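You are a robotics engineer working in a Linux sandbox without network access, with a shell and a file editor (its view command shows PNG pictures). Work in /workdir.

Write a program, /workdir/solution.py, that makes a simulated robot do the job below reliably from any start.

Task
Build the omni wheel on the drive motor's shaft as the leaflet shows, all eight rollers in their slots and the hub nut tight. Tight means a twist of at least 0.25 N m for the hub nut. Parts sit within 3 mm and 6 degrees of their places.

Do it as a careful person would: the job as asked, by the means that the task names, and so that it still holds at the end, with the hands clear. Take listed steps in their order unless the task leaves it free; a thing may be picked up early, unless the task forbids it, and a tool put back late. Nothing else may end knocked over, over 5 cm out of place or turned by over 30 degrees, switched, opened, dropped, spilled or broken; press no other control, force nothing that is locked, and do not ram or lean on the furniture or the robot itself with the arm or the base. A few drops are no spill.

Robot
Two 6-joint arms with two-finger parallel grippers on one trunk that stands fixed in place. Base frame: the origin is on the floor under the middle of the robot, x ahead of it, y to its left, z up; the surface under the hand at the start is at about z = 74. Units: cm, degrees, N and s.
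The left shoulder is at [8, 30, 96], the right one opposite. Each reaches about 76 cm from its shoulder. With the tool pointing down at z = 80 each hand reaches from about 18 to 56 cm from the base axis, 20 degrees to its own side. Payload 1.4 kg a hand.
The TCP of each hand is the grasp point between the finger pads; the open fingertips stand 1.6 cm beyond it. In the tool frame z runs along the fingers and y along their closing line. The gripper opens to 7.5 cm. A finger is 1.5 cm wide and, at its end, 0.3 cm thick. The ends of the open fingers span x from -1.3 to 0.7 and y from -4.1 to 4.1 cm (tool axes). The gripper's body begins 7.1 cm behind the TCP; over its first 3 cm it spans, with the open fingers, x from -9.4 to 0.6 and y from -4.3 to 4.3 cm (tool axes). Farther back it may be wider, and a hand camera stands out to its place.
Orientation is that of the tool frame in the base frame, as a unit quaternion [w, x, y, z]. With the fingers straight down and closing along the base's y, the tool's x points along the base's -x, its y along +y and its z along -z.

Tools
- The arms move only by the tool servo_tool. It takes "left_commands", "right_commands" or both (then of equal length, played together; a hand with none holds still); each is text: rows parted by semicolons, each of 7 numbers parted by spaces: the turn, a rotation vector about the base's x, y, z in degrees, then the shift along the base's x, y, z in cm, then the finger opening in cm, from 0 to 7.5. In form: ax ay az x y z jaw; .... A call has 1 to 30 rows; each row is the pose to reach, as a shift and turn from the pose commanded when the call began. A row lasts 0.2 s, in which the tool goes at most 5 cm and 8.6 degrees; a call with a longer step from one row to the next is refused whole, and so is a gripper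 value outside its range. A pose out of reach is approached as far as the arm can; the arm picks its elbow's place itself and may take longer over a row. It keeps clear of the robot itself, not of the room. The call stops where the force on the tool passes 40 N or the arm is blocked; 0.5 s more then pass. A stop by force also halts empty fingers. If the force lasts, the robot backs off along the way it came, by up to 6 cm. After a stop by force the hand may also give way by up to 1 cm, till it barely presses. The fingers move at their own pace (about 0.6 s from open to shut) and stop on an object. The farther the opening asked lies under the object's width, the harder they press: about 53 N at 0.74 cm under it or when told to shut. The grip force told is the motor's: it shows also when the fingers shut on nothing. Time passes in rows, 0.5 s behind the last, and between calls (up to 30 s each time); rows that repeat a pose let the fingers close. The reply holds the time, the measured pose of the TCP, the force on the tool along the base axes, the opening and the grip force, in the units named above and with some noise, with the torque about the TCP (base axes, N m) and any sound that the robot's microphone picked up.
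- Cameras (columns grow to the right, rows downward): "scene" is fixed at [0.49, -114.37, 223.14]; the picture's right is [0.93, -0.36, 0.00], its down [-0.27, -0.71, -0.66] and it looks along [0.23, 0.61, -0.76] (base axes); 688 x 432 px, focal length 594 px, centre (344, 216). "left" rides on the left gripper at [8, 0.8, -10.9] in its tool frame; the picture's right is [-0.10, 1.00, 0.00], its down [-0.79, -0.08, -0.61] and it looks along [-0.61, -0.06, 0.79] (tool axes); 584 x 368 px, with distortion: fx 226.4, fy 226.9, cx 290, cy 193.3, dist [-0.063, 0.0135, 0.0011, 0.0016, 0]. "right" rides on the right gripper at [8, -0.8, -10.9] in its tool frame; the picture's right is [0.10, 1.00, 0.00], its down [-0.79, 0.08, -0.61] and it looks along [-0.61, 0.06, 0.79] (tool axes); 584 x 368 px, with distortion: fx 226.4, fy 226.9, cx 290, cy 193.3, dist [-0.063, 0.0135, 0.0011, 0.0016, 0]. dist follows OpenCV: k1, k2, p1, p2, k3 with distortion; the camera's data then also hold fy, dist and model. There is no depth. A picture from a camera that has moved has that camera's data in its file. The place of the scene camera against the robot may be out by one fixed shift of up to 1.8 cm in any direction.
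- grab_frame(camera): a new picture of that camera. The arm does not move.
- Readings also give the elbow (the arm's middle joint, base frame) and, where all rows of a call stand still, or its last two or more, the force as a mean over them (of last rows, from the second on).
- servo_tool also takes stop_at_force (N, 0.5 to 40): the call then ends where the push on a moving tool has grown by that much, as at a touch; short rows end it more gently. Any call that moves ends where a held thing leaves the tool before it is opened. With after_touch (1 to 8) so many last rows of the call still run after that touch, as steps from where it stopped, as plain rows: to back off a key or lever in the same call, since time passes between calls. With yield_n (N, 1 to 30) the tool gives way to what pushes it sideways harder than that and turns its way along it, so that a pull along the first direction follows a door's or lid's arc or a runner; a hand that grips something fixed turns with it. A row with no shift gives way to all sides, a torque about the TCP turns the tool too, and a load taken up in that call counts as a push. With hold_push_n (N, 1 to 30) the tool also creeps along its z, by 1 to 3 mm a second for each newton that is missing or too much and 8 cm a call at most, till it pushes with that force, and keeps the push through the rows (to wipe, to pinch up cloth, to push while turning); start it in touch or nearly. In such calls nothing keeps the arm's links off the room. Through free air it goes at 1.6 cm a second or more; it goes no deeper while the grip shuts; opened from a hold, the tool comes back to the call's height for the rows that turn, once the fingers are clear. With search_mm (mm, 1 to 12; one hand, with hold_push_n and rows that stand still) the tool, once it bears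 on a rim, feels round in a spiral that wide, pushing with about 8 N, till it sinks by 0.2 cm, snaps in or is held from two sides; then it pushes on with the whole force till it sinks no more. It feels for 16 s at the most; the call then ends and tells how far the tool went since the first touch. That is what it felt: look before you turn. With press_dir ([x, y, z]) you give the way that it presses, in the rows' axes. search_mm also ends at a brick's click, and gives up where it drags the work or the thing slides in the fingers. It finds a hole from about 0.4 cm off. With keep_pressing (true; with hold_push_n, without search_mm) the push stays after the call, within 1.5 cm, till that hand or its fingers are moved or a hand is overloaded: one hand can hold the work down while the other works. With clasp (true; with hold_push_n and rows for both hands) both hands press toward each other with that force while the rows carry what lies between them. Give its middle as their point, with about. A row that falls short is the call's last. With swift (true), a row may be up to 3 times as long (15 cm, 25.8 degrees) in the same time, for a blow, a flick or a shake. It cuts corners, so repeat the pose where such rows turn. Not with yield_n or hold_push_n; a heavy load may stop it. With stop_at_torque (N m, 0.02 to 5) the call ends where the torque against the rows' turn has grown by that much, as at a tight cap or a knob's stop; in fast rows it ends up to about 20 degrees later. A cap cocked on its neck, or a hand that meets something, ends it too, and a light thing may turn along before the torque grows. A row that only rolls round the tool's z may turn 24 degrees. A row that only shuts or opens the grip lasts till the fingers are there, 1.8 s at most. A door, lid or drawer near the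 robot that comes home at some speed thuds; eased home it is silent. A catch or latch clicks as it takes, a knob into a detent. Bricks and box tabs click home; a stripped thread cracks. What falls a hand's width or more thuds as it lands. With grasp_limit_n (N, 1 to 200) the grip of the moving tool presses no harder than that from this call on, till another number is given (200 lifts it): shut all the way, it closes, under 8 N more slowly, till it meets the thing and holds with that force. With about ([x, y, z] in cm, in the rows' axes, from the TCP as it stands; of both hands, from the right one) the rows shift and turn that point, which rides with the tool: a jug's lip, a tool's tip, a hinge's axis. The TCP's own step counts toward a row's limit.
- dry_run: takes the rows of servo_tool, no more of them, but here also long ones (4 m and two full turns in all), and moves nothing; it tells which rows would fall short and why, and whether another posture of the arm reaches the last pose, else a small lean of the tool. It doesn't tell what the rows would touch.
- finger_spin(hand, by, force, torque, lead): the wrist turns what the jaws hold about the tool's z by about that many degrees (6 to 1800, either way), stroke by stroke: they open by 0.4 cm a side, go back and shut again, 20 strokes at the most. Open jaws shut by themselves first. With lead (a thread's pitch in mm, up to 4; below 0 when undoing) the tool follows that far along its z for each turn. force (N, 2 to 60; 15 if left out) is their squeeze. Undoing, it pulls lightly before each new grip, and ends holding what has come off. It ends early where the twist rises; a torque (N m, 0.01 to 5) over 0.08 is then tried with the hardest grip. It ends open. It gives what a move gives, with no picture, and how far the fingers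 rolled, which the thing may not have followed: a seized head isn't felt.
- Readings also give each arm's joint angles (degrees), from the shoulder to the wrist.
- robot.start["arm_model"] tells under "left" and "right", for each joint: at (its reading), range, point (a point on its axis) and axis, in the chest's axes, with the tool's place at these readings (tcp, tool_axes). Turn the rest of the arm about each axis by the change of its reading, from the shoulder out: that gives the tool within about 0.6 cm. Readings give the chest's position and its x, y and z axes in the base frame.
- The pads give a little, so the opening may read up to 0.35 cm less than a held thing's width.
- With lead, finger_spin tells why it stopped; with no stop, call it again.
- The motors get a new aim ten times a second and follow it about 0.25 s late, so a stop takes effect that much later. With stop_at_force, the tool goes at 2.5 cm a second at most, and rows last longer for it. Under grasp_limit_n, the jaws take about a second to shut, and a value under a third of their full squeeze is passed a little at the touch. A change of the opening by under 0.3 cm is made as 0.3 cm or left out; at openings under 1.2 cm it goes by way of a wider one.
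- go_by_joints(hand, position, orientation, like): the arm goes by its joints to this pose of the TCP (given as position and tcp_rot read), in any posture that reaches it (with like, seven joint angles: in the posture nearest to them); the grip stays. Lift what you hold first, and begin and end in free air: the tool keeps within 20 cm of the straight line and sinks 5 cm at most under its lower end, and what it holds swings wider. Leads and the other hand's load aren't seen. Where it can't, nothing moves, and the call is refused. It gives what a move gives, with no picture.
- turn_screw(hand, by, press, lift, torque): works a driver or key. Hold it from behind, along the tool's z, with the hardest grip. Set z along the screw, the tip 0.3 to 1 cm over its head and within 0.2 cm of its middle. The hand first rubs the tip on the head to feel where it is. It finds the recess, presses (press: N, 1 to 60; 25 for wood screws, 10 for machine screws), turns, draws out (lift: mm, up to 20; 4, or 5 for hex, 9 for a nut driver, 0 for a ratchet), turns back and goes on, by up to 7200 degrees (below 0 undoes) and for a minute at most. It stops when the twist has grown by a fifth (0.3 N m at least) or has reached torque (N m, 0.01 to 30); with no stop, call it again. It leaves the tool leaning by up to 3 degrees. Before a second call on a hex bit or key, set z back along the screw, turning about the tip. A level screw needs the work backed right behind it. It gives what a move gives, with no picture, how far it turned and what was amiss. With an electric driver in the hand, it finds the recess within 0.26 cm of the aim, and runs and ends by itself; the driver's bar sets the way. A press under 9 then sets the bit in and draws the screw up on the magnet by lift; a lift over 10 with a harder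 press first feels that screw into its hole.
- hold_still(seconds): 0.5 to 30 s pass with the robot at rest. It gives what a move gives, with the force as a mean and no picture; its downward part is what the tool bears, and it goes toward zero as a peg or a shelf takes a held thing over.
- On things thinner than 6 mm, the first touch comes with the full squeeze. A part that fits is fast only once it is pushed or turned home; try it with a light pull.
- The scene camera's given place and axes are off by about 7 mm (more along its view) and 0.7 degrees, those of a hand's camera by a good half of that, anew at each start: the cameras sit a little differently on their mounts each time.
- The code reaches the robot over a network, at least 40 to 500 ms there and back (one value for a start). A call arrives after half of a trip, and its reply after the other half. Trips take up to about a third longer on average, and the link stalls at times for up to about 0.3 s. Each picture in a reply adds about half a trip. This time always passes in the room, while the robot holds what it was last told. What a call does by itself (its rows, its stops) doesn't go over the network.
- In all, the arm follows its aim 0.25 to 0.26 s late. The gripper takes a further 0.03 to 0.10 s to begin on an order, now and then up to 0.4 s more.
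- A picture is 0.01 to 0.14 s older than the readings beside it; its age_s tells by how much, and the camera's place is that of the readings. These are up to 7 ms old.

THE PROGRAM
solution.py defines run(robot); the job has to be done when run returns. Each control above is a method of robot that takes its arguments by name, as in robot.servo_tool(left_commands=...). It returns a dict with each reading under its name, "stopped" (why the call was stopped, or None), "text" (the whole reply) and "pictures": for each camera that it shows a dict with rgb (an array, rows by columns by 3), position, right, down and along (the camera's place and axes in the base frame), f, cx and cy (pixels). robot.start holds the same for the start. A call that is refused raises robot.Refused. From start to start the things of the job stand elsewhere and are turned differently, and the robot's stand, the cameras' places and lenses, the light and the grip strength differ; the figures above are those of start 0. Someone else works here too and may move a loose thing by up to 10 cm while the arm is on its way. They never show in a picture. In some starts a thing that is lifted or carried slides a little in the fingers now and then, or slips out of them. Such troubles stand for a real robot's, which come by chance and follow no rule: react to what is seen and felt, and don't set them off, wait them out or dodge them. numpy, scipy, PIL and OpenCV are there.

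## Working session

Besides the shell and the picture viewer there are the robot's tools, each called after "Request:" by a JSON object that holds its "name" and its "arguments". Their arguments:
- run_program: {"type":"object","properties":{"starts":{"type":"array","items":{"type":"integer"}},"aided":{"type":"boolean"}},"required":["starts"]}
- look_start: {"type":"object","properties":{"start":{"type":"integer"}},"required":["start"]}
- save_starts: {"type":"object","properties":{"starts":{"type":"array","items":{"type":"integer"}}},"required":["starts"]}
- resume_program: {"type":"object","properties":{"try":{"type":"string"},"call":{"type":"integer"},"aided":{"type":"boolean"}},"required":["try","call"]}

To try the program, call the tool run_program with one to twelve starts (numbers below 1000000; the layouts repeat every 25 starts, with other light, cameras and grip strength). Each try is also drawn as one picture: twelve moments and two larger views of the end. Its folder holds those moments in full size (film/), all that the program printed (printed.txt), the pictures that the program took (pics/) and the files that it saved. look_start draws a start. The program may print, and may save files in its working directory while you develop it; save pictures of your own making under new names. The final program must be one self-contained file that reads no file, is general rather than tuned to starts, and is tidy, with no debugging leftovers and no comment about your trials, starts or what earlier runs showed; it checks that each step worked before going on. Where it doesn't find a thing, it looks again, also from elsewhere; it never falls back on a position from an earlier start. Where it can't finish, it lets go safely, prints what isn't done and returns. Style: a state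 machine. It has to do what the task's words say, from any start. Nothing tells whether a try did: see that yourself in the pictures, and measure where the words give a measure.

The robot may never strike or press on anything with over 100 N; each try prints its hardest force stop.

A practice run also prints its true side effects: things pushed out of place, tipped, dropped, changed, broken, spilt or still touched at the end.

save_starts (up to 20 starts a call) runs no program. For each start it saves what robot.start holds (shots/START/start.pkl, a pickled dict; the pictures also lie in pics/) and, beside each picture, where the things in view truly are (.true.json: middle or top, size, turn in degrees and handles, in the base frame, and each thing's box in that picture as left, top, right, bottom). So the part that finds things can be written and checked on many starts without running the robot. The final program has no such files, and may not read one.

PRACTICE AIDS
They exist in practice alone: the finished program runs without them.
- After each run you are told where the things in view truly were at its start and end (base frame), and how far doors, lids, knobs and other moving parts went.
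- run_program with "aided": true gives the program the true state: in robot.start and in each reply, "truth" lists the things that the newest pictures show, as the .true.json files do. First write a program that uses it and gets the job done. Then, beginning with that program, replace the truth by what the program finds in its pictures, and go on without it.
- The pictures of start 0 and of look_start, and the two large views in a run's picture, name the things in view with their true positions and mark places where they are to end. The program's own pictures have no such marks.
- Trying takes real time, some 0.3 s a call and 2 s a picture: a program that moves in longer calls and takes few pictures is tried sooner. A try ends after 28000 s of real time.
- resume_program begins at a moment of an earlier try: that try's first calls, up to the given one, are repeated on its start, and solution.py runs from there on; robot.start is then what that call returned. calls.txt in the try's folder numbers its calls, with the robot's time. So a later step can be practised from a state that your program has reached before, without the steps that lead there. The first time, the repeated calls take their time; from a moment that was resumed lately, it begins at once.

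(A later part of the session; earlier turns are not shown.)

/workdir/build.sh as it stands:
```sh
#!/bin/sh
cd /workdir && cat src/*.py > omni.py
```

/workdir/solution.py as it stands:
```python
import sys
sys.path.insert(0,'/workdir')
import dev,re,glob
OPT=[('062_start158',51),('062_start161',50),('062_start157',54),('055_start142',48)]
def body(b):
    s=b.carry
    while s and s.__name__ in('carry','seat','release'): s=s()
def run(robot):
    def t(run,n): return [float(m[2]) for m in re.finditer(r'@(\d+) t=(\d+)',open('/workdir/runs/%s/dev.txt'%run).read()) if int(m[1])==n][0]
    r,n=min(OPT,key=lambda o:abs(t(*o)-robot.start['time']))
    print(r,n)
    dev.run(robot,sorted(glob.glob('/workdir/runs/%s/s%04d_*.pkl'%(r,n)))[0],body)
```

Request:
{"name": "resume_program", "arguments": {"try": "055_start142", "call": 48}}

```text
start 142: the program ran to its end; ended at 135 s after 28 calls; force stops 0; side effects: none; picture: runs/066_start142/film.png
truly, at the start (base frame, cm): slotted wheel half middle [37.5, 19.6, 75.4], turned 115.0 degrees; wheel cover middle [57.7, -8.2, 74.9], turned 97.0 degrees; roller middle [38.2, 36.1, 76.1], turned -59.0 degrees; roller middle [42.1, 38.4, 76.1], turned -59.0 degrees; roller middle [46.1, 40.8, 76.1], turned -59.0 degrees; roller middle [50.0, 43.1, 76.1], turned -59.0 degrees; roller middle [44.6, -27.0, 76.1], turned -70.0 degrees; roller middle [49.0, -25.4, 76.1], turned -70.0 degrees; roller middle [53.3, -23.9, 76.1], turned -70.0 degrees; roller middle [57.6, -22.3, 76.1], turned -70.0 degrees; hub nut middle [66.6, -43.1, 74.9], turned -38.0 degrees; roller cradle middle [44.1, 39.6, 75.1], turned -59.0 degrees; roller cradle middle [51.2, -24.6, 75.1], turned -70.0 degrees
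truly, at the end (base frame, cm): slotted wheel half middle [49.5, 5.0, 83.2], turned 90.0 degrees; wheel cover middle [57.7, -8.2, 74.9], turned 97.0 degrees; roller middle [38.2, 36.1, 76.1], turned -59.0 degrees; roller middle [42.1, 38.4, 76.1], turned -59.0 degrees; roller middle [46.1, 40.8, 76.1], turned -59.0 degrees; roller middle [50.0, 43.1, 76.1], turned -59.0 degrees; roller middle [44.6, -27.0, 76.1], turned -70.0 degrees; roller middle [49.0, -25.4, 76.1], turned -70.0 degrees; roller middle [53.3, -23.9, 76.1], turned -70.0 degrees; roller middle [57.6, -22.3, 76.1], turned -70.0 degrees; hub nut middle [66.6, -43.1, 74.9], turned -38.0 degrees; roller cradle middle [51.2, -24.6, 75.1], turned -70.0 degrees; wheel leaflet middle [81.5, 13.4, 87.3], turned -95.0 degrees; roller cradle middle [44.1, 39.6, 75.1], turned -59.0 degrees
055_start142 48
half:1/1/1 roller:0/0/0 cover:0/0/0 nut:0/0/0 real 15 s
```

```bash
cd /workdir; ./build.sh; cp omni.py solution.py; cp -r src old/src_067; python -m pyflakes solution.py 2>&1 | head; awk 'length>120' solution.py | wc -l; grep -n -i "open(\|import \|truth\|trial\|debug\|pickle\|imwrite\|print(" solution.py; grep -n "#" solution.py | cut -c1-170 | head -120
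```

```text
python3.13: No module named pyflakes
0
7:from collections import Counter
8:from contextlib import suppress
9:from dataclasses import dataclass, replace
10:from functools import cached_property
11:from itertools import islice, product
13:import cv2
14:import numpy as np
15:from scipy.ndimage import gaussian_filter1d
16:from scipy.optimize import least_squares, linear_sum_assignment
17:from scipy.spatial import ConvexHull
18:from scipy.spatial.transform import Rotation
1430:                print('Setback:', trouble)
1435:        print('Not done: ' + '; '.join(undone) if undone else 'The wheel is built and its nut is tight.')
1559:            print('The %s does not sit right, and the nut is already on.' % seat)
1802:            print('The nut does not draw down.')
21:BENCH = np.array([[21.0, -54.0], [73.0, 64.0]])   # the part of the table top that is searched
28:# ---------------------------------------------------------------- rigid geometry
108:DOWN = rot(1, 180.0)      # the tool pointing down
109:OVER = rot(0, 180.0)      # a part upside down
112:# ---------------------------------------------------------------- shapes of the things
123:        self.name, self.period = name, period      # it looks the same after a turn by the period
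236:COLLAR, SQUARE_TOP, STUD_TOP = 7.8, 10.38, 12.68      # heights on the motor
240:SLOTS = rot(2, 45.0 * np.arange(8)) @ shift(6.0, 0, 0.85) @ rot(2, 90.0)     # a roller's axis is its x
243:    (box(-4.98, 4.98, -4.98, 4.98, 0.76, 0.8), STEEL),      # only the plate's top: its sides mirror the table
258:STAND = Shape('stand', [(box(-20, 17, -50, 50, 80, 91), DARK)])       # the robot's, with room to see past it
259:WALL = Shape('wall', [(box(0, 80, 0, 20, TABLE, 130), GREY)])         # along the bench's left edge
260:BERTH = Shape('berth', [(lathe((12, 0), (12, 16)), DARK)])      # round the motor, for the wrist of a hand that lies low
268:        self.grip = None        # its pose in the tool's frame while it is held
269:        self.cradle = None      # the cradle that a roller lies in
305:# ---------------------------------------------------------------- pictures
313:            dropped = np.ones(3)        # else the step in brightness would work against the step in colour
314:        mix = kept - unit(dropped) * (kept @ unit(dropped))     # blind to shadows on the dropped colour
336:        self.hidden = np.zeros(self.rgb.shape[:2], bool)      # covered by the hand and what it holds
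440:        self.pose, self.bias = prior, 0.0       # the bias is how far all edges seem pushed outward
502:        self.shady = ((inner == DARK) & (outer == GREY))[keep]      # grey in the shade can be the darker one
554:# ---------------------------------------------------------------- arms
564:    BACKLASH = np.array([0.17, 0, 0, 0.12, 0.12, 0.12])       # how far a link trails its motor
565:    FRICTION = np.array([0.45, 1.25, 0.52, 0.72, 0.72, 0.72])   # how far a link trails its aim
566:    STIFFNESS = np.radians([80.0, 80.0, 80.0, 10.0, 10.0, 10.0])   # N m for each degree
567:    LEVER = np.array([0.9, 0.9, 0.6, 0.4, 0.3, 0.15])         # cm at the tool for each degree
573:        self.error = np.zeros(12)             # offsets of the joints, the base and the tool
700:        if np.abs(goal - self.q).max() < 1.3:       # else something was in the way
726:                return      # something is in the way
815:# ---------------------------------------------------------------- finding things
823:         'cover': (COVER, shift(0, 0, HUB)), 'nut': (NUT, shift(0, 0, HUB + COVER_HEIGHT))}     # in order of assembly
845:        if cradle.shape is CRADLE and cradle.is_near(place, 2):     # dark on dark, it shows by what it hides
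863:    period = {HALF: 45, COVER: 45, NUT: 1}.get(shape, shape.period)     # of its rough outline
957:        self.missing = []       # groups of things, each at its last known place
1131:# ---------------------------------------------------------------- planning
1138:        back = np.interp(z, (-5.3, -3.7, -0.8, 1.6), (-9.4, -6.5, -2.7, -0.67))      # it flares where no camera sees it
1192:    width: float              # between the fingers
1193:    opening: float            # of the jaws on their way to it
1194:    release: float            # of the jaws on letting go
1195:    grips: np.ndarray         # tool poses in the part's frame
1197:    turns: np.ndarray         # turns of the part that make no difference
1198:    hover: float              # above this height it moves freely
1199:    entry: float              # at this height the close fit begins
1200:    home: float               # below this height it is seated
1201:    slopes: np.ndarray        # the sides that may be slanted down
1203:    aside: float              # along the slope
1204:    drag: float               # the force that takes it back from there
1205:    weight: float             # the force that keeps it down meanwhile
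1206:    sink: float               # how far it then goes in before it is levelled
1207:    push: float               # the force that presses it home
1208:    rest: float = 0.0         # at this height it is let go
1209:    play: float = 0.6         # how far aside it may seem when it is seated
1210:    seems_nearer: float = 0.0     # to the camera than it is, while it is held
1269:STEEP = np.array([40.0, 45.0, 50.0])     # an overturned part is taken at a steep lean, to leave room for turning it
1278:BY_THE_ENDS = replace(      # for a roller that has no room at its sides
1304:        whims = min(failures[arm.name, seat], 2) * dice.random(len(costs))      # a new try takes a new grip
1359:        across = np.linspace(first, last, 2 + int(np.abs(last - first)[3:5].max() / 35))    # a swinging wrist dips
1394:# ---------------------------------------------------------------- the job
1396:PARK, REST = (35, 25, 100, 0), (0, 25, 100, 0)                                     # bearing, reach, height, lean
1402:WHEEL_VIEWS = [(18, 0, 20, 0), (18, 45, 35, 0), (18, -45, 35, 0)]                  # distance, side, slant, roll
1405:TIGHT = 0.7         # N m as read, which leaves room for the wrist's friction over the 0.25 N m asked
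1419:        self.arm, self.job = self.arms[0], None      # the arm at work, and its job
1426:        while state and self.setbacks < MOST_SETBACKS + 6:      # the last few are for letting go and leaving
1437:    # ---- moving about and looking
1468:            arm.jaw = 7.5 - 1.5 * (k % 2)       # the fingers, at two openings, tell where the camera sits
1478:    # ---- states: finding things
1549:        elif fit.shape is ROLLER and 'cover' in self.bench.mounted:     # the cover hides much of it
1570:    # ---- states: mounting a part
1703:            if job.part.shape is HALF and self.height() > way.hover - 1.2:      # it has yet to pass the stud
1732:            if seen and way.is_home(offset - 0.06 * k * UP):      # the last of the way it drops by itself
1759:    # ---- states: tightening the nut
1829:    # ---- states: getting out of trouble
```

Request:
{"name": "run_program", "arguments": {"starts": [202,208,211,214,221,209,213,200,220,223,217,207]}}

```text
start 202: the program ran to its end; ended at 1132 s after 485 calls; force stops 0; side effects: none; picture: runs/067_start202/film.png
truly, at the start (base frame, cm): slotted wheel half middle [46.2, 30.2, 75.4], turned 165.0 degrees; wheel cover middle [25.6, 6.0, 74.9], turned 90.0 degrees; roller middle [31.3, 50.6, 76.1], turned -101.0 degrees; roller middle [35.8, 49.6, 76.1], turned -101.0 degrees; roller middle [40.3, 48.7, 76.1], turned -101.0 degrees; roller middle [44.8, 47.8, 76.1], turned -101.0 degrees; roller middle [50.3, -15.2, 76.1], turned -84.0 degrees; roller middle [54.8, -14.7, 76.1], turned -84.0 degrees; roller middle [59.4, -14.3, 76.1], turned -84.0 degrees; roller middle [64.0, -13.8, 76.1], turned -84.0 degrees; hub nut middle [37.6, 6.4, 74.9], turned -97.0 degrees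; roller cradle middle [57.2, -14.5, 75.1], turned -84.0 degrees; roller cradle middle [38.1, 49.2, 75.1], turned -101.0 degrees; parts board middle [39.7, -71.0, 74.8], turned -90.0 degrees; tape measure middle [83.0, -32.0, 77.3], turned -65.0 degrees
truly, at the end (base frame, cm): slotted wheel half middle [44.5, 15.0, 83.2], turned 90.0 degrees; wheel cover middle [44.5, 15.0, 83.9], turned 90.0 degrees; roller middle [40.3, 19.3, 82.6], turned -135.0 degrees; roller middle [44.5, 21.0, 82.6], turned 180.0 degrees; roller middle [48.7, 19.2, 82.6], turned 135.0 degrees; roller middle [50.5, 15.0, 82.6], turned 91.0 degrees; roller middle [48.7, 10.7, 82.6], turned -135.0 degrees; roller middle [38.5, 15.0, 82.6], turned -90.0 degrees; roller middle [40.3, 10.8, 82.6], turned -45.0 degrees; roller middle [44.5, 9.0, 82.6], turned 180.0 degrees; hub nut middle [44.5, 15.0, 85.7], turned 21.0 degrees; roller cradle middle [38.2, 49.2, 75.1], turned -102.0 degrees; roller cradle middle [56.5, -14.5, 75.1], turned -84.0 degrees
The wheel is built and its nut is tight.

start 208: the program ran to its end; ended at 1273 s after 513 calls; force stops 0; side effects: none; picture: runs/067_start208/film.png
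truly, at the start (base frame, cm): slotted wheel half middle [35.8, 14.0, 75.4], turned 80.0 degrees; wheel cover middle [47.5, -10.2, 74.9], turned 18.0 degrees; roller middle [43.4, 38.2, 76.1], turned -54.0 degrees; roller middle [47.1, 40.9, 76.1], turned -54.0 degrees; roller middle [50.9, 43.6, 76.1], turned -54.0 degrees; roller middle [54.6, 46.2, 76.1], turned -54.0 degrees; roller middle [41.1, -31.8, 76.1], turned -75.0 degrees; roller middle [45.5, -30.6, 76.1], turned -75.0 degrees; roller middle [49.9, -29.4, 76.1], turned -75.0 degrees; roller middle [54.4, -28.1, 76.1], turned -75.0 degrees; roller cradle middle [47.8, -30.0, 75.1], turned -75.0 degrees; roller cradle middle [49.0, 42.3, 75.1], turned -54.0 degrees
truly, at the end (base frame, cm): slotted wheel half middle [49.5, 10.0, 83.2], turned 180.0 degrees; wheel cover middle [49.5, 10.0, 83.9], turned 0.0 degrees; roller middle [55.5, 9.9, 82.6], turned -90.0 degrees; roller middle [45.3, 14.2, 82.6], turned 45.0 degrees; roller middle [49.5, 16.0, 82.6], turned 0.0 degrees; roller middle [53.7, 14.2, 82.6], turned -45.0 degrees; roller middle [53.7, 5.7, 82.6], turned 45.0 degrees; roller middle [49.5, 4.0, 82.6], turned 0.0 degrees; roller middle [43.5, 10.0, 82.6], turned 90.0 degrees; roller middle [45.3, 5.7, 82.6], turned 135.0 degrees; hub nut middle [49.5, 10.0, 85.7], turned -157.0 degrees; roller cradle middle [47.7, -30.0, 75.1], turned -75.0 degrees; roller cradle middle [48.9, 42.2, 75.1], turned -55.0 degrees
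The wheel is built and its nut is tight.

start 211: the program ran to its end; ended at 1387 s after 558 calls; force stops 0; side effects: none; picture: runs/067_start211/film.png
truly, at the start (base frame, cm): slotted wheel half middle [34.9, 17.9, 75.4], turned 31.0 degrees; wheel cover middle [60.8, -8.0, 74.9], turned -19.0 degrees; roller middle [42.9, 37.7, 76.1], turned -85.0 degrees; roller middle [47.4, 38.1, 76.1], turned -85.0 degrees; roller middle [52.0, 38.5, 76.1], turned -85.0 degrees; roller middle [56.6, 38.9, 76.1], turned -85.0 degrees; roller middle [34.5, -18.7, 76.1], turned -93.0 degrees; roller middle [39.1, -18.9, 76.1], turned -93.0 degrees; roller middle [43.7, -19.1, 76.1], turned -93.0 degrees; roller middle [48.3, -19.4, 76.1], turned -93.0 degrees; hub nut middle [44.7, -31.4, 74.9], turned 84.0 degrees; roller cradle middle [49.8, 38.3, 75.1], turned -85.0 degrees; roller cradle middle [41.5, -19.0, 75.1], turned -93.0 degrees
truly, at the end (base frame, cm): slotted wheel half middle [49.5, 5.0, 83.2], turned 0.0 degrees; wheel cover middle [49.5, 5.0, 83.9], turned 0.0 degrees; roller middle [53.8, 0.7, 82.6], turned -135.0 degrees; roller middle [45.3, 9.3, 82.6], turned -135.0 degrees; roller middle [45.3, 0.8, 82.6], turned 135.0 degrees; roller middle [49.6, 11.0, 82.6], turned 180.0 degrees; roller middle [55.5, 5.0, 82.6], turned -90.0 degrees; roller middle [49.5, -1.0, 82.6], turned 180.0 degrees; roller middle [43.5, 4.9, 82.6], turned -90.0 degrees; roller middle [53.8, 9.2, 82.6], turned -46.0 degrees; hub nut middle [49.5, 5.0, 85.7], turned 81.0 degrees; roller cradle middle [41.3, -19.1, 75.1], turned -92.0 degrees; roller cradle middle [49.9, 38.3, 75.1], turned -85.0 degrees
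Setback: the right arm cannot reach there
Setback: the right arm cannot reach there
Setback: the fingers missed the nut
The wheel is built and its nut is tight.

start 214: the program ran to its end; ended at 1225 s after 492 calls; force stops 0; side effects: none; picture: runs/067_start214/film.png
truly, at the start (base frame, cm): slotted wheel half middle [47.9, 21.8, 75.4], turned -135.0 degrees; wheel cover middle [59.1, -14.3, 74.9], turned -94.0 degrees; roller middle [49.3, 37.8, 76.1], turned -96.0 degrees; roller middle [53.9, 37.3, 76.1], turned -96.0 degrees; roller middle [58.5, 36.8, 76.1], turned -96.0 degrees; roller middle [63.0, 36.4, 76.1], turned -96.0 degrees; roller middle [44.2, -40.0, 76.1], turned -100.0 degrees; roller middle [48.8, -40.8, 76.1], turned -100.0 degrees; roller middle [53.3, -41.6, 76.1], turned -100.0 degrees; roller middle [57.8, -42.4, 76.1], turned -100.0 degrees; hub nut middle [44.0, -17.7, 74.9], turned 77.0 degrees; roller cradle middle [56.2, 37.1, 75.1], turned -96.0 degrees; roller cradle middle [51.1, -41.2, 75.1], turned -100.0 degrees
truly, at the end (base frame, cm): slotted wheel half middle [49.5, 0.0, 83.2], turned -180.0 degrees; wheel cover middle [49.4, 0.0, 83.9], turned -90.0 degrees; roller middle [53.7, 4.2, 82.6], turned 135.0 degrees; roller middle [45.2, 4.2, 82.6], turned -134.0 degrees; roller middle [49.4, 6.0, 82.6], turned -180.0 degrees; roller middle [55.4, 0.0, 82.6], turned 90.0 degrees; roller middle [53.7, -4.2, 82.6], turned -135.0 degrees; roller middle [49.5, -6.0, 82.6], turned -180.0 degrees; roller middle [45.3, -4.3, 82.6], turned 135.0 degrees; roller middle [43.5, 0.0, 82.6], turned 90.0 degrees; hub nut middle [49.5, 0.0, 85.7], turned 79.0 degrees; roller cradle middle [51.1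, -41.2, 75.1], turned -100.0 degrees; roller cradle middle [56.4, 37.1, 75.1], turned -96.0 degrees
The wheel is built and its nut is tight.

start 221: the program ran to its end; ended at 1093 s after 502 calls; force stops 0; side effects: none; picture: runs/067_start221/film.png
truly, at the start (base frame, cm): slotted wheel half middle [34.7, 9.1, 75.4], turned -23.0 degrees; wheel cover middle [53.5, -12.8, 74.9], turned -47.0 degrees; roller middle [44.1, 39.0, 76.1], turned -128.0 degrees; roller middle [47.7, 36.2, 76.1], turned -128.0 degrees; roller middle [51.4, 33.3, 76.1], turned -128.0 degrees; roller middle [55.0, 30.5, 76.1], turned -128.0 degrees; roller middle [46.4, -35.7, 76.1], turned -111.0 degrees; roller middle [50.7, -37.4, 76.1], turned -111.0 degrees; roller middle [55.0, -39.0, 76.1], turned -111.0 degrees; roller middle [59.3, -40.7, 76.1], turned -111.0 degrees; hub nut middle [30.2, -30.2, 74.9], turned -25.0 degrees; roller cradle middle [52.9, -38.2, 75.1], turned -111.0 degrees; roller cradle middle [49.6, 34.7, 75.1], turned -128.0 degrees
truly, at the end (base frame, cm): slotted wheel half middle [49.5, 0.0, 83.2], turned 90.0 degrees; wheel cover middle [49.4, 0.0, 83.9], turned -90.0 degrees; roller middle [53.7, 4.3, 82.6], turned 135.0 degrees; roller middle [55.5, 0.0, 82.6], turned 90.0 degrees; roller middle [45.2, 4.3, 82.6], turned 45.0 degrees; roller middle [49.4, 6.0, 82.6], turned -180.0 degrees; roller middle [49.4, -6.0, 82.6], turned -179.0 degrees; roller middle [45.2, -4.2, 82.6], turned 135.0 degrees; roller middle [43.5, 0.0, 82.6], turned -90.0 degrees; roller middle [53.7, -4.2, 82.6], turned -135.0 degrees; hub nut middle [49.5, 0.0, 85.7], turned -102.0 degrees; roller cradle middle [49.7, 34.6, 75.1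], turned -128.0 degrees; roller cradle middle [52.5, -38.1, 75.1], turned -111.0 degrees
The wheel is built and its nut is tight.

start 209: the program ran to its end; ended at 1146 s after 550 calls; force stops 0; side effects: none; picture: runs/067_start209/film.png
truly, at the start (base frame, cm): slotted wheel half middle [51.5, 13.4, 75.4], turned -30.0 degrees; wheel cover middle [41.7, -20.0, 74.9], turned -149.0 degrees; roller middle [35.0, 28.6, 76.1], turned -84.0 degrees; roller middle [39.6, 29.0, 76.1], turned -84.0 degrees; roller middle [44.2, 29.5, 76.1], turned -84.0 degrees; roller middle [48.8, 29.9, 76.1], turned -84.0 degrees; roller middle [47.3, -42.8, 76.1], turned -94.0 degrees; roller middle [51.9, -43.0, 76.1], turned -94.0 degrees; roller middle [56.5, -43.3, 76.1], turned -94.0 degrees; roller middle [61.1, -43.6, 76.1], turned -94.0 degrees; hub nut middle [64.8, -33.9, 74.9], turned -20.0 degrees; roller cradle middle [42.0, 29.3, 75.1], turned -84.0 degrees
truly, at the end (base frame, cm): slotted wheel half middle [49.5, -5.0, 83.2], turned -90.0 degrees; wheel cover middle [49.5, -5.0, 83.9], turned -179.0 degrees; roller middle [53.8, -0.8, 82.6], turned -45.0 degrees; roller middle [43.5, -5.1, 82.6], turned 90.0 degrees; roller middle [45.2, -0.8, 82.6], turned -135.0 degrees; roller middle [49.5, 1.0, 82.6], turned -179.0 degrees; roller middle [55.5, -5.0, 82.6], turned 91.0 degrees; roller middle [53.8, -9.2, 82.6], turned 46.0 degrees; roller middle [49.5, -11.0, 82.6], turned 1.0 degrees; roller middle [45.3, -9.4, 82.6], turned -45.0 degrees; hub nut middle [49.5, -5.0, 85.7], turned -39.0 degrees; roller cradle middle [41.9, 29.3, 75.1], turned -84.0 degrees; roller cradle middle [53.8, -43.2, 75.1], turned -94.0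 degrees
Setback: the cover is not where it was
The wheel is built and its nut is tight.

start 213: the program ran to its end; ended at 1346 s after 522 calls; force stops 0; side effects: none; picture: runs/067_start213/film.png
truly, at the start (base frame, cm): slotted wheel half middle [49.3, 16.7, 75.4], turned 83.0 degrees; wheel cover middle [33.5, -4.8, 74.9], turned -32.0 degrees; roller middle [50.2, 33.3, 76.1], turned -105.0 degrees; roller middle [54.7, 32.1, 76.1], turned -105.0 degrees; roller middle [59.1, 30.9, 76.1], turned -105.0 degrees; roller middle [63.5, 29.7, 76.1], turned -105.0 degrees; roller middle [37.1, -37.5, 76.1], turned -114.0 degrees; roller middle [41.3, -39.4, 76.1], turned -114.0 degrees; roller middle [45.5, -41.2, 76.1], turned -114.0 degrees; roller middle [49.8, -43.1, 76.1], turned -114.0 degrees; hub nut middle [47.3, -16.5, 74.9], turned -170.0 degrees; roller cradle middle [43.5, -40.3, 75.1], turned -114.0 degrees; roller cradle middle [56.9, 31.5, 75.1], turned -105.0 degrees
truly, at the end (base frame, cm): slotted wheel half middle [49.5, 0.0, 83.2], turned -178.0 degrees; wheel cover middle [49.5, -0.1, 83.9], turned -88.0 degrees; roller middle [45.1, 4.1, 82.6], turned -133.0 degrees; roller middle [49.3, 6.0, 82.6], turned -178.0 degrees; roller middle [53.6, 4.4, 82.6], turned 137.0 degrees; roller middle [55.5, 0.2, 82.6], turned 92.0 degrees; roller middle [49.7, -6.0, 82.6], turned -178.0 degrees; roller middle [53.9, -4.1, 82.6], turned -133.0 degrees; roller middle [45.5, -4.5, 82.6], turned 137.0 degrees; roller middle [43.5, -0.3, 82.6], turned -88.0 degrees; hub nut middle [49.5, 0.0, 85.7], turned 169.0 degrees; roller cradle middle [43.5, -40.3, 75.1], turned -114.0 degrees; roller cradle middle [56.7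, 31.6, 75.1], turned -105.0 degrees
The wheel is built and its nut is tight.

start 200: the program ran to its end; ended at 1082 s after 483 calls; force stops 0; side effects: none; picture: runs/067_start200/film.png
truly, at the start (base frame, cm): slotted wheel half middle [33.3, 2.2, 75.4], turned 32.0 degrees; wheel cover middle [40.1, -18.3, 74.9], turned 173.0 degrees; roller middle [53.7, 25.2, 76.1], turned -68.0 degrees; roller middle [58.0, 27.0, 76.1], turned -68.0 degrees; roller middle [62.2, 28.7, 76.1], turned -68.0 degrees; roller middle [66.5, 30.5, 76.1], turned -68.0 degrees; roller middle [41.7, -32.3, 76.1], turned -110.0 degrees; roller middle [46.0, -33.9, 76.1], turned -110.0 degrees; roller middle [50.4, -35.5, 76.1], turned -110.0 degrees; roller middle [54.7, -37.1, 76.1], turned -110.0 degrees; hub nut middle [56.4, -16.0, 74.9], turned 150.0 degrees; roller cradle middle [48.2, -34.8, 75.1], turned -110.0 degrees
truly, at the end (base frame, cm): slotted wheel half middle [49.5, -5.0, 83.2], turned 2.0 degrees; wheel cover middle [49.5, -5.0, 83.9], turned 92.0 degrees; roller middle [45.1, -0.9, 82.6], turned 47.0 degrees; roller middle [43.5, -5.1, 82.6], turned -88.0 degrees; roller middle [49.4, 1.0, 82.6], turned 2.0 degrees; roller middle [53.6, -0.6, 82.6], turned -43.0 degrees; roller middle [53.8, -9.1, 82.6], turned -133.0 degrees; roller middle [49.7, -11.0, 82.6], turned -179.0 degrees; roller middle [55.5, -4.9, 82.6], turned -88.0 degrees; roller middle [45.4, -9.4, 82.6], turned 137.0 degrees; hub nut middle [49.5, -5.0, 85.7], turned 22.0 degrees; roller cradle middle [48.1, -34.7, 75.1], turned -110.0 degrees; roller cradle middle [60.0, 27.9, 75.1], turned -68.0 degrees
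The wheel is built and its nut is tight.

start 220: the program ran to its end; ended at 1148 s after 513 calls; force stops 0; side effects: none; picture: runs/067_start220/film.png
truly, at the start (base frame, cm): slotted wheel half middle [33.7, 34.1, 75.4], turned -15.0 degrees; wheel cover middle [55.0, 5.6, 74.9], turned -177.0 degrees; roller middle [30.0, 53.2, 76.1], turned -109.0 degrees; roller middle [34.3, 51.7, 76.1], turned -109.0 degrees; roller middle [38.7, 50.2, 76.1], turned -109.0 degrees; roller middle [43.0, 48.7, 76.1], turned -109.0 degrees; roller middle [36.0, -19.6, 76.1], turned -55.0 degrees; roller middle [39.8, -16.9, 76.1], turned -55.0 degrees; roller middle [43.6, -14.3, 76.1], turned -55.0 degrees; roller middle [47.3, -11.7, 76.1], turned -55.0 degrees; hub nut middle [44.5, -28.5, 74.9], turned -179.0 degrees; roller cradle middle [41.7, -15.6, 75.1], turned -55.0 degrees; roller cradle middle [36.6, 50.9, 75.1], turned -109.0 degrees; link middle [34.0, -71.0, 75.9], turned -90.0 degrees; parts board middle [39.7, -71.0, 74.8], turned -90.0 degrees; tape measure middle [83.0, -32.0, 77.3], turned -65.0 degrees
truly, at the end (base frame, cm): slotted wheel half middle [44.5, 15.0, 83.2], turned -91.0 degrees; wheel cover middle [44.5, 15.0, 83.9], turned 179.0 degrees; roller middle [40.4, 19.4, 82.6], turned -136.0 degrees; roller middle [48.7, 10.7, 82.6], turned -136.0 degrees; roller middle [48.8, 19.2, 82.6], turned 134.0 degrees; roller middle [50.5, 14.9, 82.6], turned 89.0 degrees; roller middle [44.6, 21.0, 82.6], turned -1.0 degrees; roller middle [38.6, 15.2, 82.6], turned -91.0 degrees; roller middle [44.4, 9.0, 82.6], turned 179.0 degrees; roller middle [40.2, 10.9, 82.6], turned 134.0 degrees; hub nut middle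 [44.5, 15.0, 85.7], turned -160.0 degrees; roller cradle middle [41.8, -15.5, 75.1], turned -56.0 degrees; roller cradle middle [36.7, 50.9, 75.1], turned -109.0 degrees
Setback: the slotted half is not where it was
The wheel is built and its nut is tight.

start 223: the program ran to its end; ended at 1141 s after 552 calls; force stops 0; side effects: none; picture: runs/067_start223/film.png
truly, at the start (base frame, cm): slotted wheel half middle [51.6, 17.4, 75.4], turned 71.0 degrees; wheel cover middle [56.7, -19.1, 74.9], turned 145.0 degrees; roller middle [42.8, 36.7, 76.1], turned -85.0 degrees; roller middle [47.4, 37.1, 76.1], turned -85.0 degrees; roller middle [52.0, 37.5, 76.1], turned -85.0 degrees; roller middle [56.6, 37.9, 76.1], turned -85.0 degrees; roller middle [41.0, -35.5, 76.1], turned -85.0 degrees; roller middle [45.5, -35.1, 76.1], turned -85.0 degrees; roller middle [50.1, -34.7, 76.1], turned -85.0 degrees; roller middle [54.7, -34.2, 76.1], turned -85.0 degrees; hub nut middle [62.9, -37.0, 74.9], turned -80.0 degrees; roller cradle middle [49.8, 37.3, 75.1], turned -85.0 degrees; roller cradle middle [47.9, -34.9, 75.1], turned -85.0 degrees
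truly, at the end (base frame, cm): slotted wheel half middle [54.5, 0.0, 83.2], turned 0.0 degrees; wheel cover middle [54.4, -0.1, 83.9], turned 90.0 degrees; roller middle [58.7, 4.2, 82.6], turned 135.0 degrees; roller middle [48.5, 0.0, 82.6], turned 90.0 degrees; roller middle [54.5, 5.9, 82.6], turned -180.0 degrees; roller middle [50.3, 4.2, 82.6], turned -135.0 degrees; roller middle [50.3, -4.3, 82.6], turned 135.0 degrees; roller middle [58.7, -4.3, 82.6], turned 45.0 degrees; roller middle [60.5, 0.0, 82.6], turned 90.0 degrees; hub nut middle [54.5, 0.0, 85.7], turned -130.0 degrees; roller cradle middle [47.9, -34.9, 75.1], turned -85.0 degrees; roller cradle middle [49.6, 37.3, 75.1], turned -85.0 degrees
The wheel is built and its nut is tight.

start 217: the program ran to its end; ended at 1155 s after 554 calls; force stops 0; side effects: none; picture: runs/067_start217/film.png
truly, at the start (base frame, cm): slotted wheel half middle [37.5, 19.6, 75.4], turned 115.0 degrees; wheel cover middle [57.7, -8.2, 74.9], turned 97.0 degrees; roller middle [38.1, 36.1, 76.1], turned -59.0 degrees; roller middle [42.1, 38.4, 76.1], turned -59.0 degrees; roller middle [46.1, 40.8, 76.1], turned -59.0 degrees; roller middle [50.0, 43.1, 76.1], turned -59.0 degrees; roller middle [44.7, -27.0, 76.1], turned -70.0 degrees; roller middle [49.0, -25.4, 76.1], turned -70.0 degrees; roller middle [53.3, -23.8, 76.1], turned -70.0 degrees; roller middle [57.6, -22.3, 76.1], turned -70.0 degrees; hub nut middle [66.6, -43.0, 74.9], turned -38.0 degrees; roller cradle middle [44.1, 39.6, 75.1], turned -59.0 degrees; roller cradle middle [51.2, -24.6, 75.1], turned -70.0 degrees
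truly, at the end (base frame, cm): slotted wheel half middle [49.5, 5.0, 83.2], turned -179.0 degrees; wheel cover middle [49.5, 5.0, 83.9], turned 91.0 degrees; roller middle [45.2, 9.2, 82.6], turned 46.0 degrees; roller middle [55.5, 5.0, 82.6], turned -89.0 degrees; roller middle [53.7, 9.3, 82.6], turned -45.0 degrees; roller middle [49.5, 11.0, 82.6], turned 0.0 degrees; roller middle [53.8, 0.8, 82.6], turned 46.0 degrees; roller middle [49.6, -1.0, 82.6], turned 1.0 degrees; roller middle [45.3, 0.7, 82.6], turned -44.0 degrees; roller middle [43.5, 4.9, 82.6], turned 90.0 degrees; hub nut middle [49.5, 5.0, 85.7], turned -70.0 degrees; roller cradle middle [44.0, 39.5, 75.1], turned -59.0 degrees; roller cradle middle [51.3, -24.6, 75.1], turned -70.0 degrees
Setback: the slotted half slipped out of the fingers
Setback: the roller slipped out of the fingers
The wheel is built and its nut is tight.

start 207: the program ran to its end; ended at 1154 s after 509 calls; force stops 0; side effects: none; picture: runs/067_start207/film.png
truly, at the start (base frame, cm): slotted wheel half middle [58.6, 21.1, 75.4], turned -46.0 degrees; wheel cover middle [34.1, -1.3, 74.9], turned -96.0 degrees; roller middle [49.3, 37.7, 76.1], turned -60.0 degrees; roller middle [53.3, 39.9, 76.1], turned -60.0 degrees; roller middle [57.3, 42.2, 76.1], turned -60.0 degrees; roller middle [61.3, 44.5, 76.1], turned -60.0 degrees; roller middle [44.6, -26.3, 76.1], turned -109.0 degrees; roller middle [48.9, -27.8, 76.1], turned -109.0 degrees; roller middle [53.3, -29.3, 76.1], turned -109.0 degrees; roller middle [57.6, -30.8, 76.1], turned -109.0 degrees; hub nut middle [47.2, -40.2, 74.9], turned -85.0 degrees; roller cradle middle [51.2, -28.6, 75.1], turned -109.0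 degrees
truly, at the end (base frame, cm): slotted wheel half middle [49.5, 5.0, 83.2], turned -90.0 degrees; wheel cover middle [49.5, 5.0, 83.9], turned -90.0 degrees; roller middle [45.2, 9.2, 82.6], turned 45.0 degrees; roller middle [55.6, 5.0, 82.6], turned -90.0 degrees; roller middle [53.8, 9.3, 82.6], turned -45.0 degrees; roller middle [49.5, 11.0, 82.6], turned 0.0 degrees; roller middle [53.8, 0.8, 82.6], turned -134.0 degrees; roller middle [49.6, -1.0, 82.6], turned 180.0 degrees; roller middle [45.3, 0.7, 82.6], turned 135.0 degrees; roller middle [43.5, 5.0, 82.6], turned -90.0 degrees; hub nut middle [49.5, 5.0, 85.7], turned -132.0 degrees; roller cradle middle [51.0, -28.5, 75.1], turned -109.0 degrees; roller cradle middle [55.0, 40.9, 75.1], turned -60.0 degrees
The wheel is built and its nut is tight.
```

View /workdir/runs/067_start223/film.png

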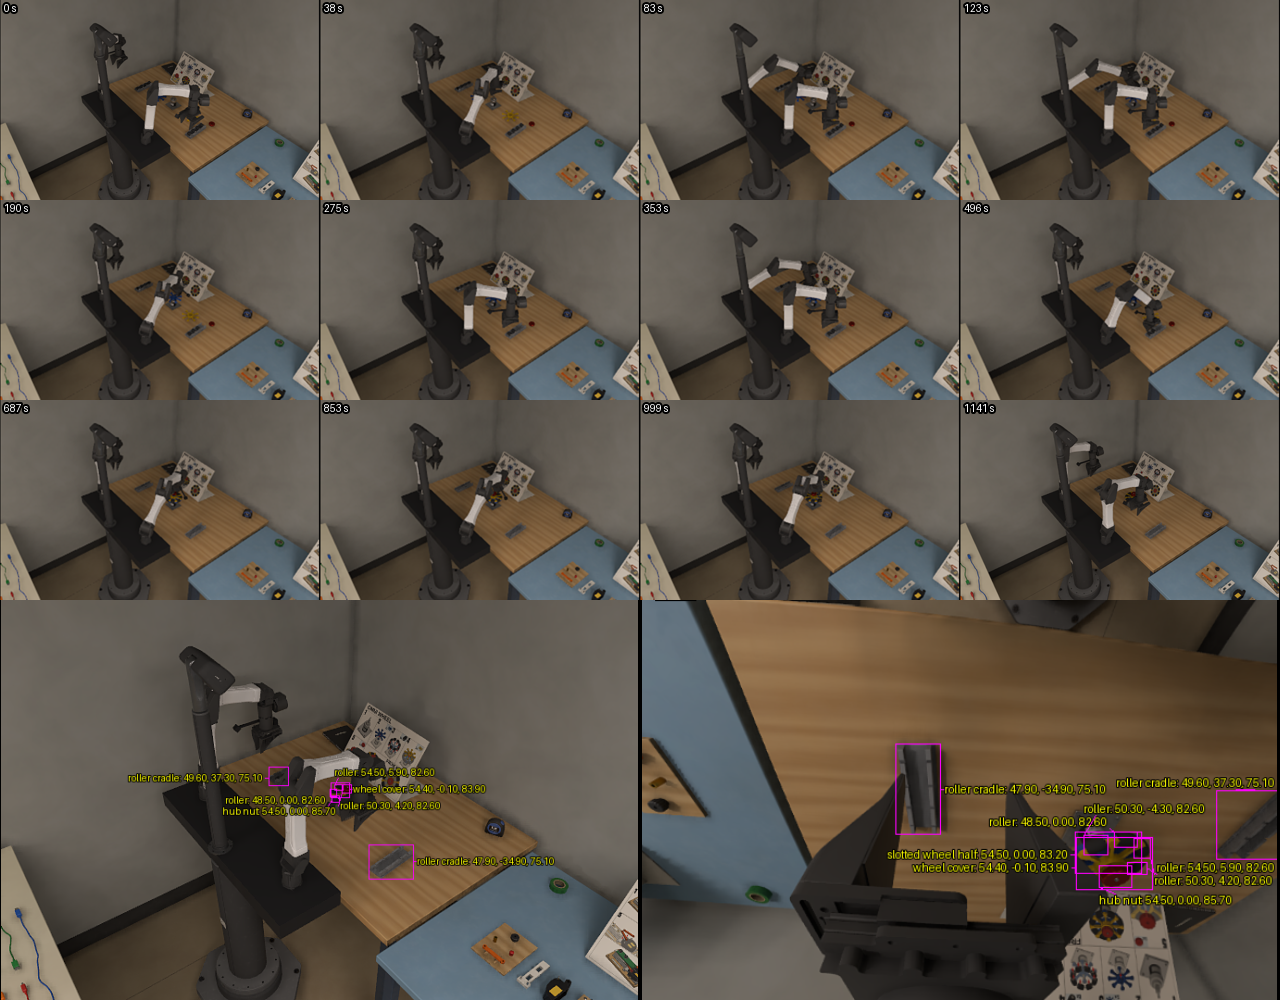

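```bash
cd /workdir; ls runs/067_start211 runs/067_start211/film; ls runs/067_start211/pics | tail -30; head -c 1500 runs/067_start211/calls.txt; echo; tail -n 150 runs/067_start211/calls.txt | cut -c1-200
```

```text
runs/067_start211:
calls.txt
film
film.png
pics
printed.txt
solution.py

runs/067_start211/film:
00_0s.png
01_44s.png
02_84s.png
03_129s.png
04_211s.png
05_319s.png
06_460s.png
07_654s.png
08_900s.png
09_1054s.png
10_1242s.png
11_1387s.png
488_left.json
488_left.png
498_left.json
498_left.png
507_left.json
507_left.png
514_left.json
514_left.png
521_left.json
521_left.png
529_left.json
529_left.png
538_left.json
538_left.png
548_left.json
548_left.png
559_left.json
559_left.png
567_left.json
567_left.png
576_left.json
576_left.png
584_left.json
584_left.png
591_left.json
591_left.png
598_left.json
598_left.png
612_left.json
612_left.png
1 1.9 s servo_tool
2 4.0 s servo_tool
3 6.3 s servo_tool
4 6.7 s grab_frame
5 9.9 s servo_tool
6 10.3 s grab_frame
7 13.0 s servo_tool
8 13.3 s grab_frame
9 16.6 s servo_tool
10 17.0 s grab_frame
11 19.9 s servo_tool
12 22.1 s servo_tool
13 22.5 s grab_frame
14 25.8 s servo_tool
15 26.1 s grab_frame
16 29.0 s servo_tool
17 29.4 s grab_frame
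18 32.7 s servo_tool
19 33.0 s grab_frame
20 44.1 s servo_tool
21 44.5 s grab_frame
22 48.6 s servo_tool
23 49.0 s grab_frame
24 51.8 s servo_tool
25 52.2 s grab_frame
26 55.5 s servo_tool
27 55.9 s grab_frame
28 58.7 s servo_tool
29 59.1 s grab_frame
30 64.8 s servo_tool
31 70.3 s servo_tool
32 70.7 s grab_frame
33 74.3 s servo_tool
34 74.7 s grab_frame
35 77.6 s servo_tool
36 78.0 s grab_frame
37 81.2 s servo_tool
38 81.6 s grab_frame
39 84.5 s servo_tool
40 84.8 s grab_frame
41 94.9 s servo_tool
42 95.2 s grab_frame
43 97.8 s servo_tool
44 98.2 s grab_frame
45 101.0 s servo_tool
46 102.4 s servo_tool
47 103.9 s servo_tool
48 105.5 s servo_tool
49 108.0 s servo_tool
50 108.4 s grab_frame
51 112.8 s servo_tool
52 113.2 s grab_frame
53 115.5 s servo_tool
54 115.9 s grab_frame
55 118.7 s servo_tool
56 119.0 s grab_frame
57 121.2 s servo_tool
58 122.7 s servo_tool
59 124.2 s servo_tool
60 125.6 s servo_tool
61 126.0 s grab_frame
62 129.2 s servo_tool
63 133.2 s servo_tool
64 135.5 s servo_tool
65 135.9 s grab_frame
66 138.4 s servo_tool
67 140.1 s servo_tool
68 142.6 s servo_tool
69 142.9 s grab_frame
70 163.4 s servo_tool
71 163.8 s grab_fr
409 917.5 s servo_tool
410 917.8 s grab_frame
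411 924.0 s servo_tool
412 929.3 s servo_tool
413 929.7 s grab_frame
414 933.1 s servo_tool
415 934.6 s servo_tool
416 936.1 s servo_tool
417 941.6 s servo_tool
418 943.2 s servo_tool
419 944.9 s servo_tool
420 947.4 s servo_tool
421 948.4 s go_by_joints
422 949.5 s go_by_joints
423 953.0 s servo_tool
424 953.4 s grab_frame
425 957.7 s servo_tool
426 958.1 s grab_frame
427 961.0 s servo_tool
428 962.5 s servo_tool
429 963.9 s servo_tool
430 965.4 s servo_tool
431 966.9 s servo_tool
432 968.3 s servo_tool
433 971.0 s servo_tool
434 977.7 s servo_tool
435 979.3 s servo_tool
436 981.4 s servo_tool
437 988.3 s servo_tool
438 994.3 s servo_tool
439 994.7 s grab_frame
440 996.6 s servo_tool
441 998.0 s servo_tool
442 1000.7 s servo_tool
443 1008.2 s servo_tool
444 1009.8 s servo_tool
445 1011.5 s servo_tool
446 1018.5 s servo_tool
447 1024.5 s servo_tool
448 1024.9 s grab_frame
449 1026.8 s servo_tool
450 1029.4 s servo_tool
451 1037.7 s servo_tool
452 1039.4 s servo_tool
453 1041.0 s servo_tool
454 1047.9 s servo_tool
455 1054.0 s servo_tool
456 1054.4 s grab_frame
457 1057.5 s servo_tool
458 1065.4 s servo_tool
459 1067.0 s servo_tool
460 1068.7 s servo_tool
461 1075.7 s servo_tool
462 1081.7 s servo_tool
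463 1082.1 s grab_frame
464 1085.2 s servo_tool
465 1092.7 s servo_tool
466 1094.4 s servo_tool
467 1096.0 s servo_tool
468 1102.9 s servo_tool
469 1109.0 s servo_tool
470 1109.3 s grab_frame
471 1112.4 s servo_tool
472 1119.9 s servo_tool
473 1121.5 s servo_tool
474 1123.2 s servo_tool
475 1130.1 s servo_tool
476 1136.2 s servo_tool
477 1136.5 s grab_frame
478 1138.4 s servo_tool
479 1139.9 s servo_tool
480 1142.5 s servo_tool
481 1150.4 s servo_tool
482 1152.1 s servo_tool
483 1153.8 s servo_tool
484 1160.6 s servo_tool
485 1166.7 s servo_tool
486 1167.1 s grab_frame
487 1169.0 s servo_tool
488 1170.5 s servo_tool
489 1173.3 s servo_tool
490 1180.8 s servo_tool
491 1182.5 s servo_tool
492 1184.2 s servo_tool
493 1191.0 s servo_tool
494 1197.1 s servo_tool
495 1197.5 s grab_frame
496 1199.3 s servo_tool
497 1200.8 s servo_tool
498 1202.3 s servo_tool
499 1203.8 s servo_tool
500 1206.4 s servo_tool
501 1213.1 s servo_tool
502 1214.8 s servo_tool
503 1216.4 s servo_tool
504 1223.3 s servo_tool
505 1229.4 s servo_tool
506 1229.8 s grab_frame
507 1232.9 s servo_tool
508 1241.5 s servo_tool
509 1243.2 s servo_tool
510 1244.9 s servo_tool
511 1251.8 s servo_tool
512 1257.8 s servo_tool
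513 1258.2 s grab_frame
514 1260.1 s servo_tool
515 1261.5 s servo_tool
516 1264.0 s servo_tool
517 1270.7 s servo_tool
518 1272.3 s servo_tool
519 1274.0 s servo_tool
520 1280.9 s servo_tool
521 1286.9 s servo_tool
522 1287.3 s grab_frame
523 1290.4 s servo_tool
524 1298.2 s servo_tool
525 1299.9 s servo_tool
526 1301.6 s servo_tool
527 1308.6 s servo_tool
528 1314.9 s servo_tool
529 1315.3 s grab_frame
530 1318.4 s servo_tool
531 1325.8 s servo_tool
532 1327.3 s servo_tool
533 1329.0 s servo_tool
534 1335.9 s servo_tool
535 1341.9 s servo_tool
536 1342.3 s grab_frame
537 1344.2 s servo_tool
538 1346.8 s servo_tool
539 1350.1 s servo_tool
540 1351.5 s servo_tool
541 1353.1 s servo_tool
542 1356.4 s servo_tool
543 1356.8 s grab_frame
544 1358.6 s servo_tool
545 1360.1 s servo_tool
546 1361.8 s servo_tool
547 1363.2 s servo_tool
548 1364.7 s servo_tool
549 1366.2 s servo_tool
550 1367.6 s servo_tool
551 1369.1 s servo_tool
552 1371.2 s servo_tool
553 1372.8 s servo_tool
554 1375.3 s servo_tool
555 1380.1 s servo_tool
556 1380.4 s grab_frame
557 1384.9 s servo_tool
558 1386.9 s servo_tool
```

```bash
cd /workdir; grep -n go_by runs/067_start211/calls.txt; grep -n grab runs/067_start211/calls.txt | awk -F: '{print NR": "$2}' | tail -48 | tr '\n' ';'; echo; ls runs/067_start211/pics/*.png | wc -l; ls runs/067_start211/pics/*.png | tail -48 | xargs -n1 basename | tr '\n' ' '; echo; ls runs/067_start223/pics/*.png | tail -4; grep -c grab runs/067_start211/calls.txt
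```

```text
114:114 264.7 s go_by_joints
115:115 265.8 s go_by_joints
357:357 811.9 s go_by_joints
358:358 812.9 s go_by_joints
421:421 948.4 s go_by_joints
422:422 949.5 s go_by_joints
98: 314 728.2 s grab_frame;99: 318 734.8 s grab_frame;100: 320 743.8 s grab_frame;101: 322 746.8 s grab_frame;102: 326 754.1 s grab_frame;103: 328 759.3 s grab_frame;104: 330 762.7 s grab_frame;105: 337 772.2 s grab_frame;106: 340 775.9 s grab_frame;107: 344 786.6 s grab_frame;108: 346 789.8 s grab_frame;109: 350 796.1 s grab_frame;110: 352 800.1 s grab_frame;111: 354 806.0 s grab_frame;112: 360 815.7 s grab_frame;113: 362 818.8 s grab_frame;114: 367 827.5 s grab_frame;115: 369 831.9 s grab_frame;116: 371 835.6 s grab_frame;117: 375 841.1 s grab_frame;118: 379 849.8 s grab_frame;119: 383 857.7 s grab_frame;120: 385 864.3 s grab_frame;121: 387 867.1 s grab_frame;122: 392 875.6 s grab_frame;123: 394 881.1 s grab_frame;124: 396 884.6 s grab_frame;125: 402 900.1 s grab_frame;126: 406 910.0 s grab_frame;127: 410 917.8 s grab_frame;128: 413 929.7 s grab_frame;129: 424 953.4 s grab_frame;130: 426 958.1 s grab_frame;131: 439 994.7 s grab_frame;132: 448 1024.9 s grab_frame;133: 456 1054.4 s grab_frame;134: 463 1082.1 s grab_frame;135: 470 1109.3 s grab_frame;136: 477 1136.5 s grab_frame;137: 486 1167.1 s grab_frame;138: 495 1197.5 s grab_frame;139: 506 1229.8 s grab_frame;140: 513 1258.2 s grab_frame;141: 522 1287.3 s grab_frame;142: 529 1315.3 s grab_frame;143: 536 1342.3 s grab_frame;144: 543 1356.8 s grab_frame;145: 556 1380.4 s grab_frame;
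148
358_right.png 362_right.png 364_right.png 366_right.png 370_right.png 372_right.png 374_right.png 382_right.png 385_right.png 389_right.png 391_right.png 395_right.png 397_right.png 399_right.png 406_right.png 408_right.png 413_right.png 415_right.png 417_right.png 421_right.png 425_right.png 430_right.png 432_right.png 434_right.png 439_right.png 441_right.png 443_right.png 450_right.png 454_right.png 458_right.png 461_left.png 473_left.png 475_left.png 488_left.png 498_left.png 507_left.png 514_left.png 521_left.png 529_left.png 538_left.png 548_left.png 559_left.png 567_left.png 576_left.png 584_left.png 591_left.png 598_left.png 612_left.png 
runs/067_start223/pics/578_right.png
runs/067_start223/pics/585_right.png
runs/067_start223/pics/592_right.png
runs/067_start223/pics/605_right.png
145
```

```bash
cd /workdir; python - <<'EOF'
import cv2,numpy as np
fs=['runs/067_start223/pics/605_right.png','runs/067_start223/pics/592_right.png']+['runs/067_start211/pics/%s.png'%n for n in('397_right','399_right','450_right','454_right','458_right','461_left','473_left','475_left','612_left')]
ims=[]
for f in fs:
    i=cv2.imread(f); i=cv2.resize(i,(584,368)); cv2.putText(i,f[10:].replace('/pics',''),(5,20),0,.6,(0,255,255),2); ims.append(i)
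while len(ims)%3: ims.append(ims[0]*0)
cv2.imwrite('tmp/m.png',np.vstack([np.hstack(ims[k:k+3]) for k in range(0,len(ims),3)]))
EOF
```

```text
(no output)
```

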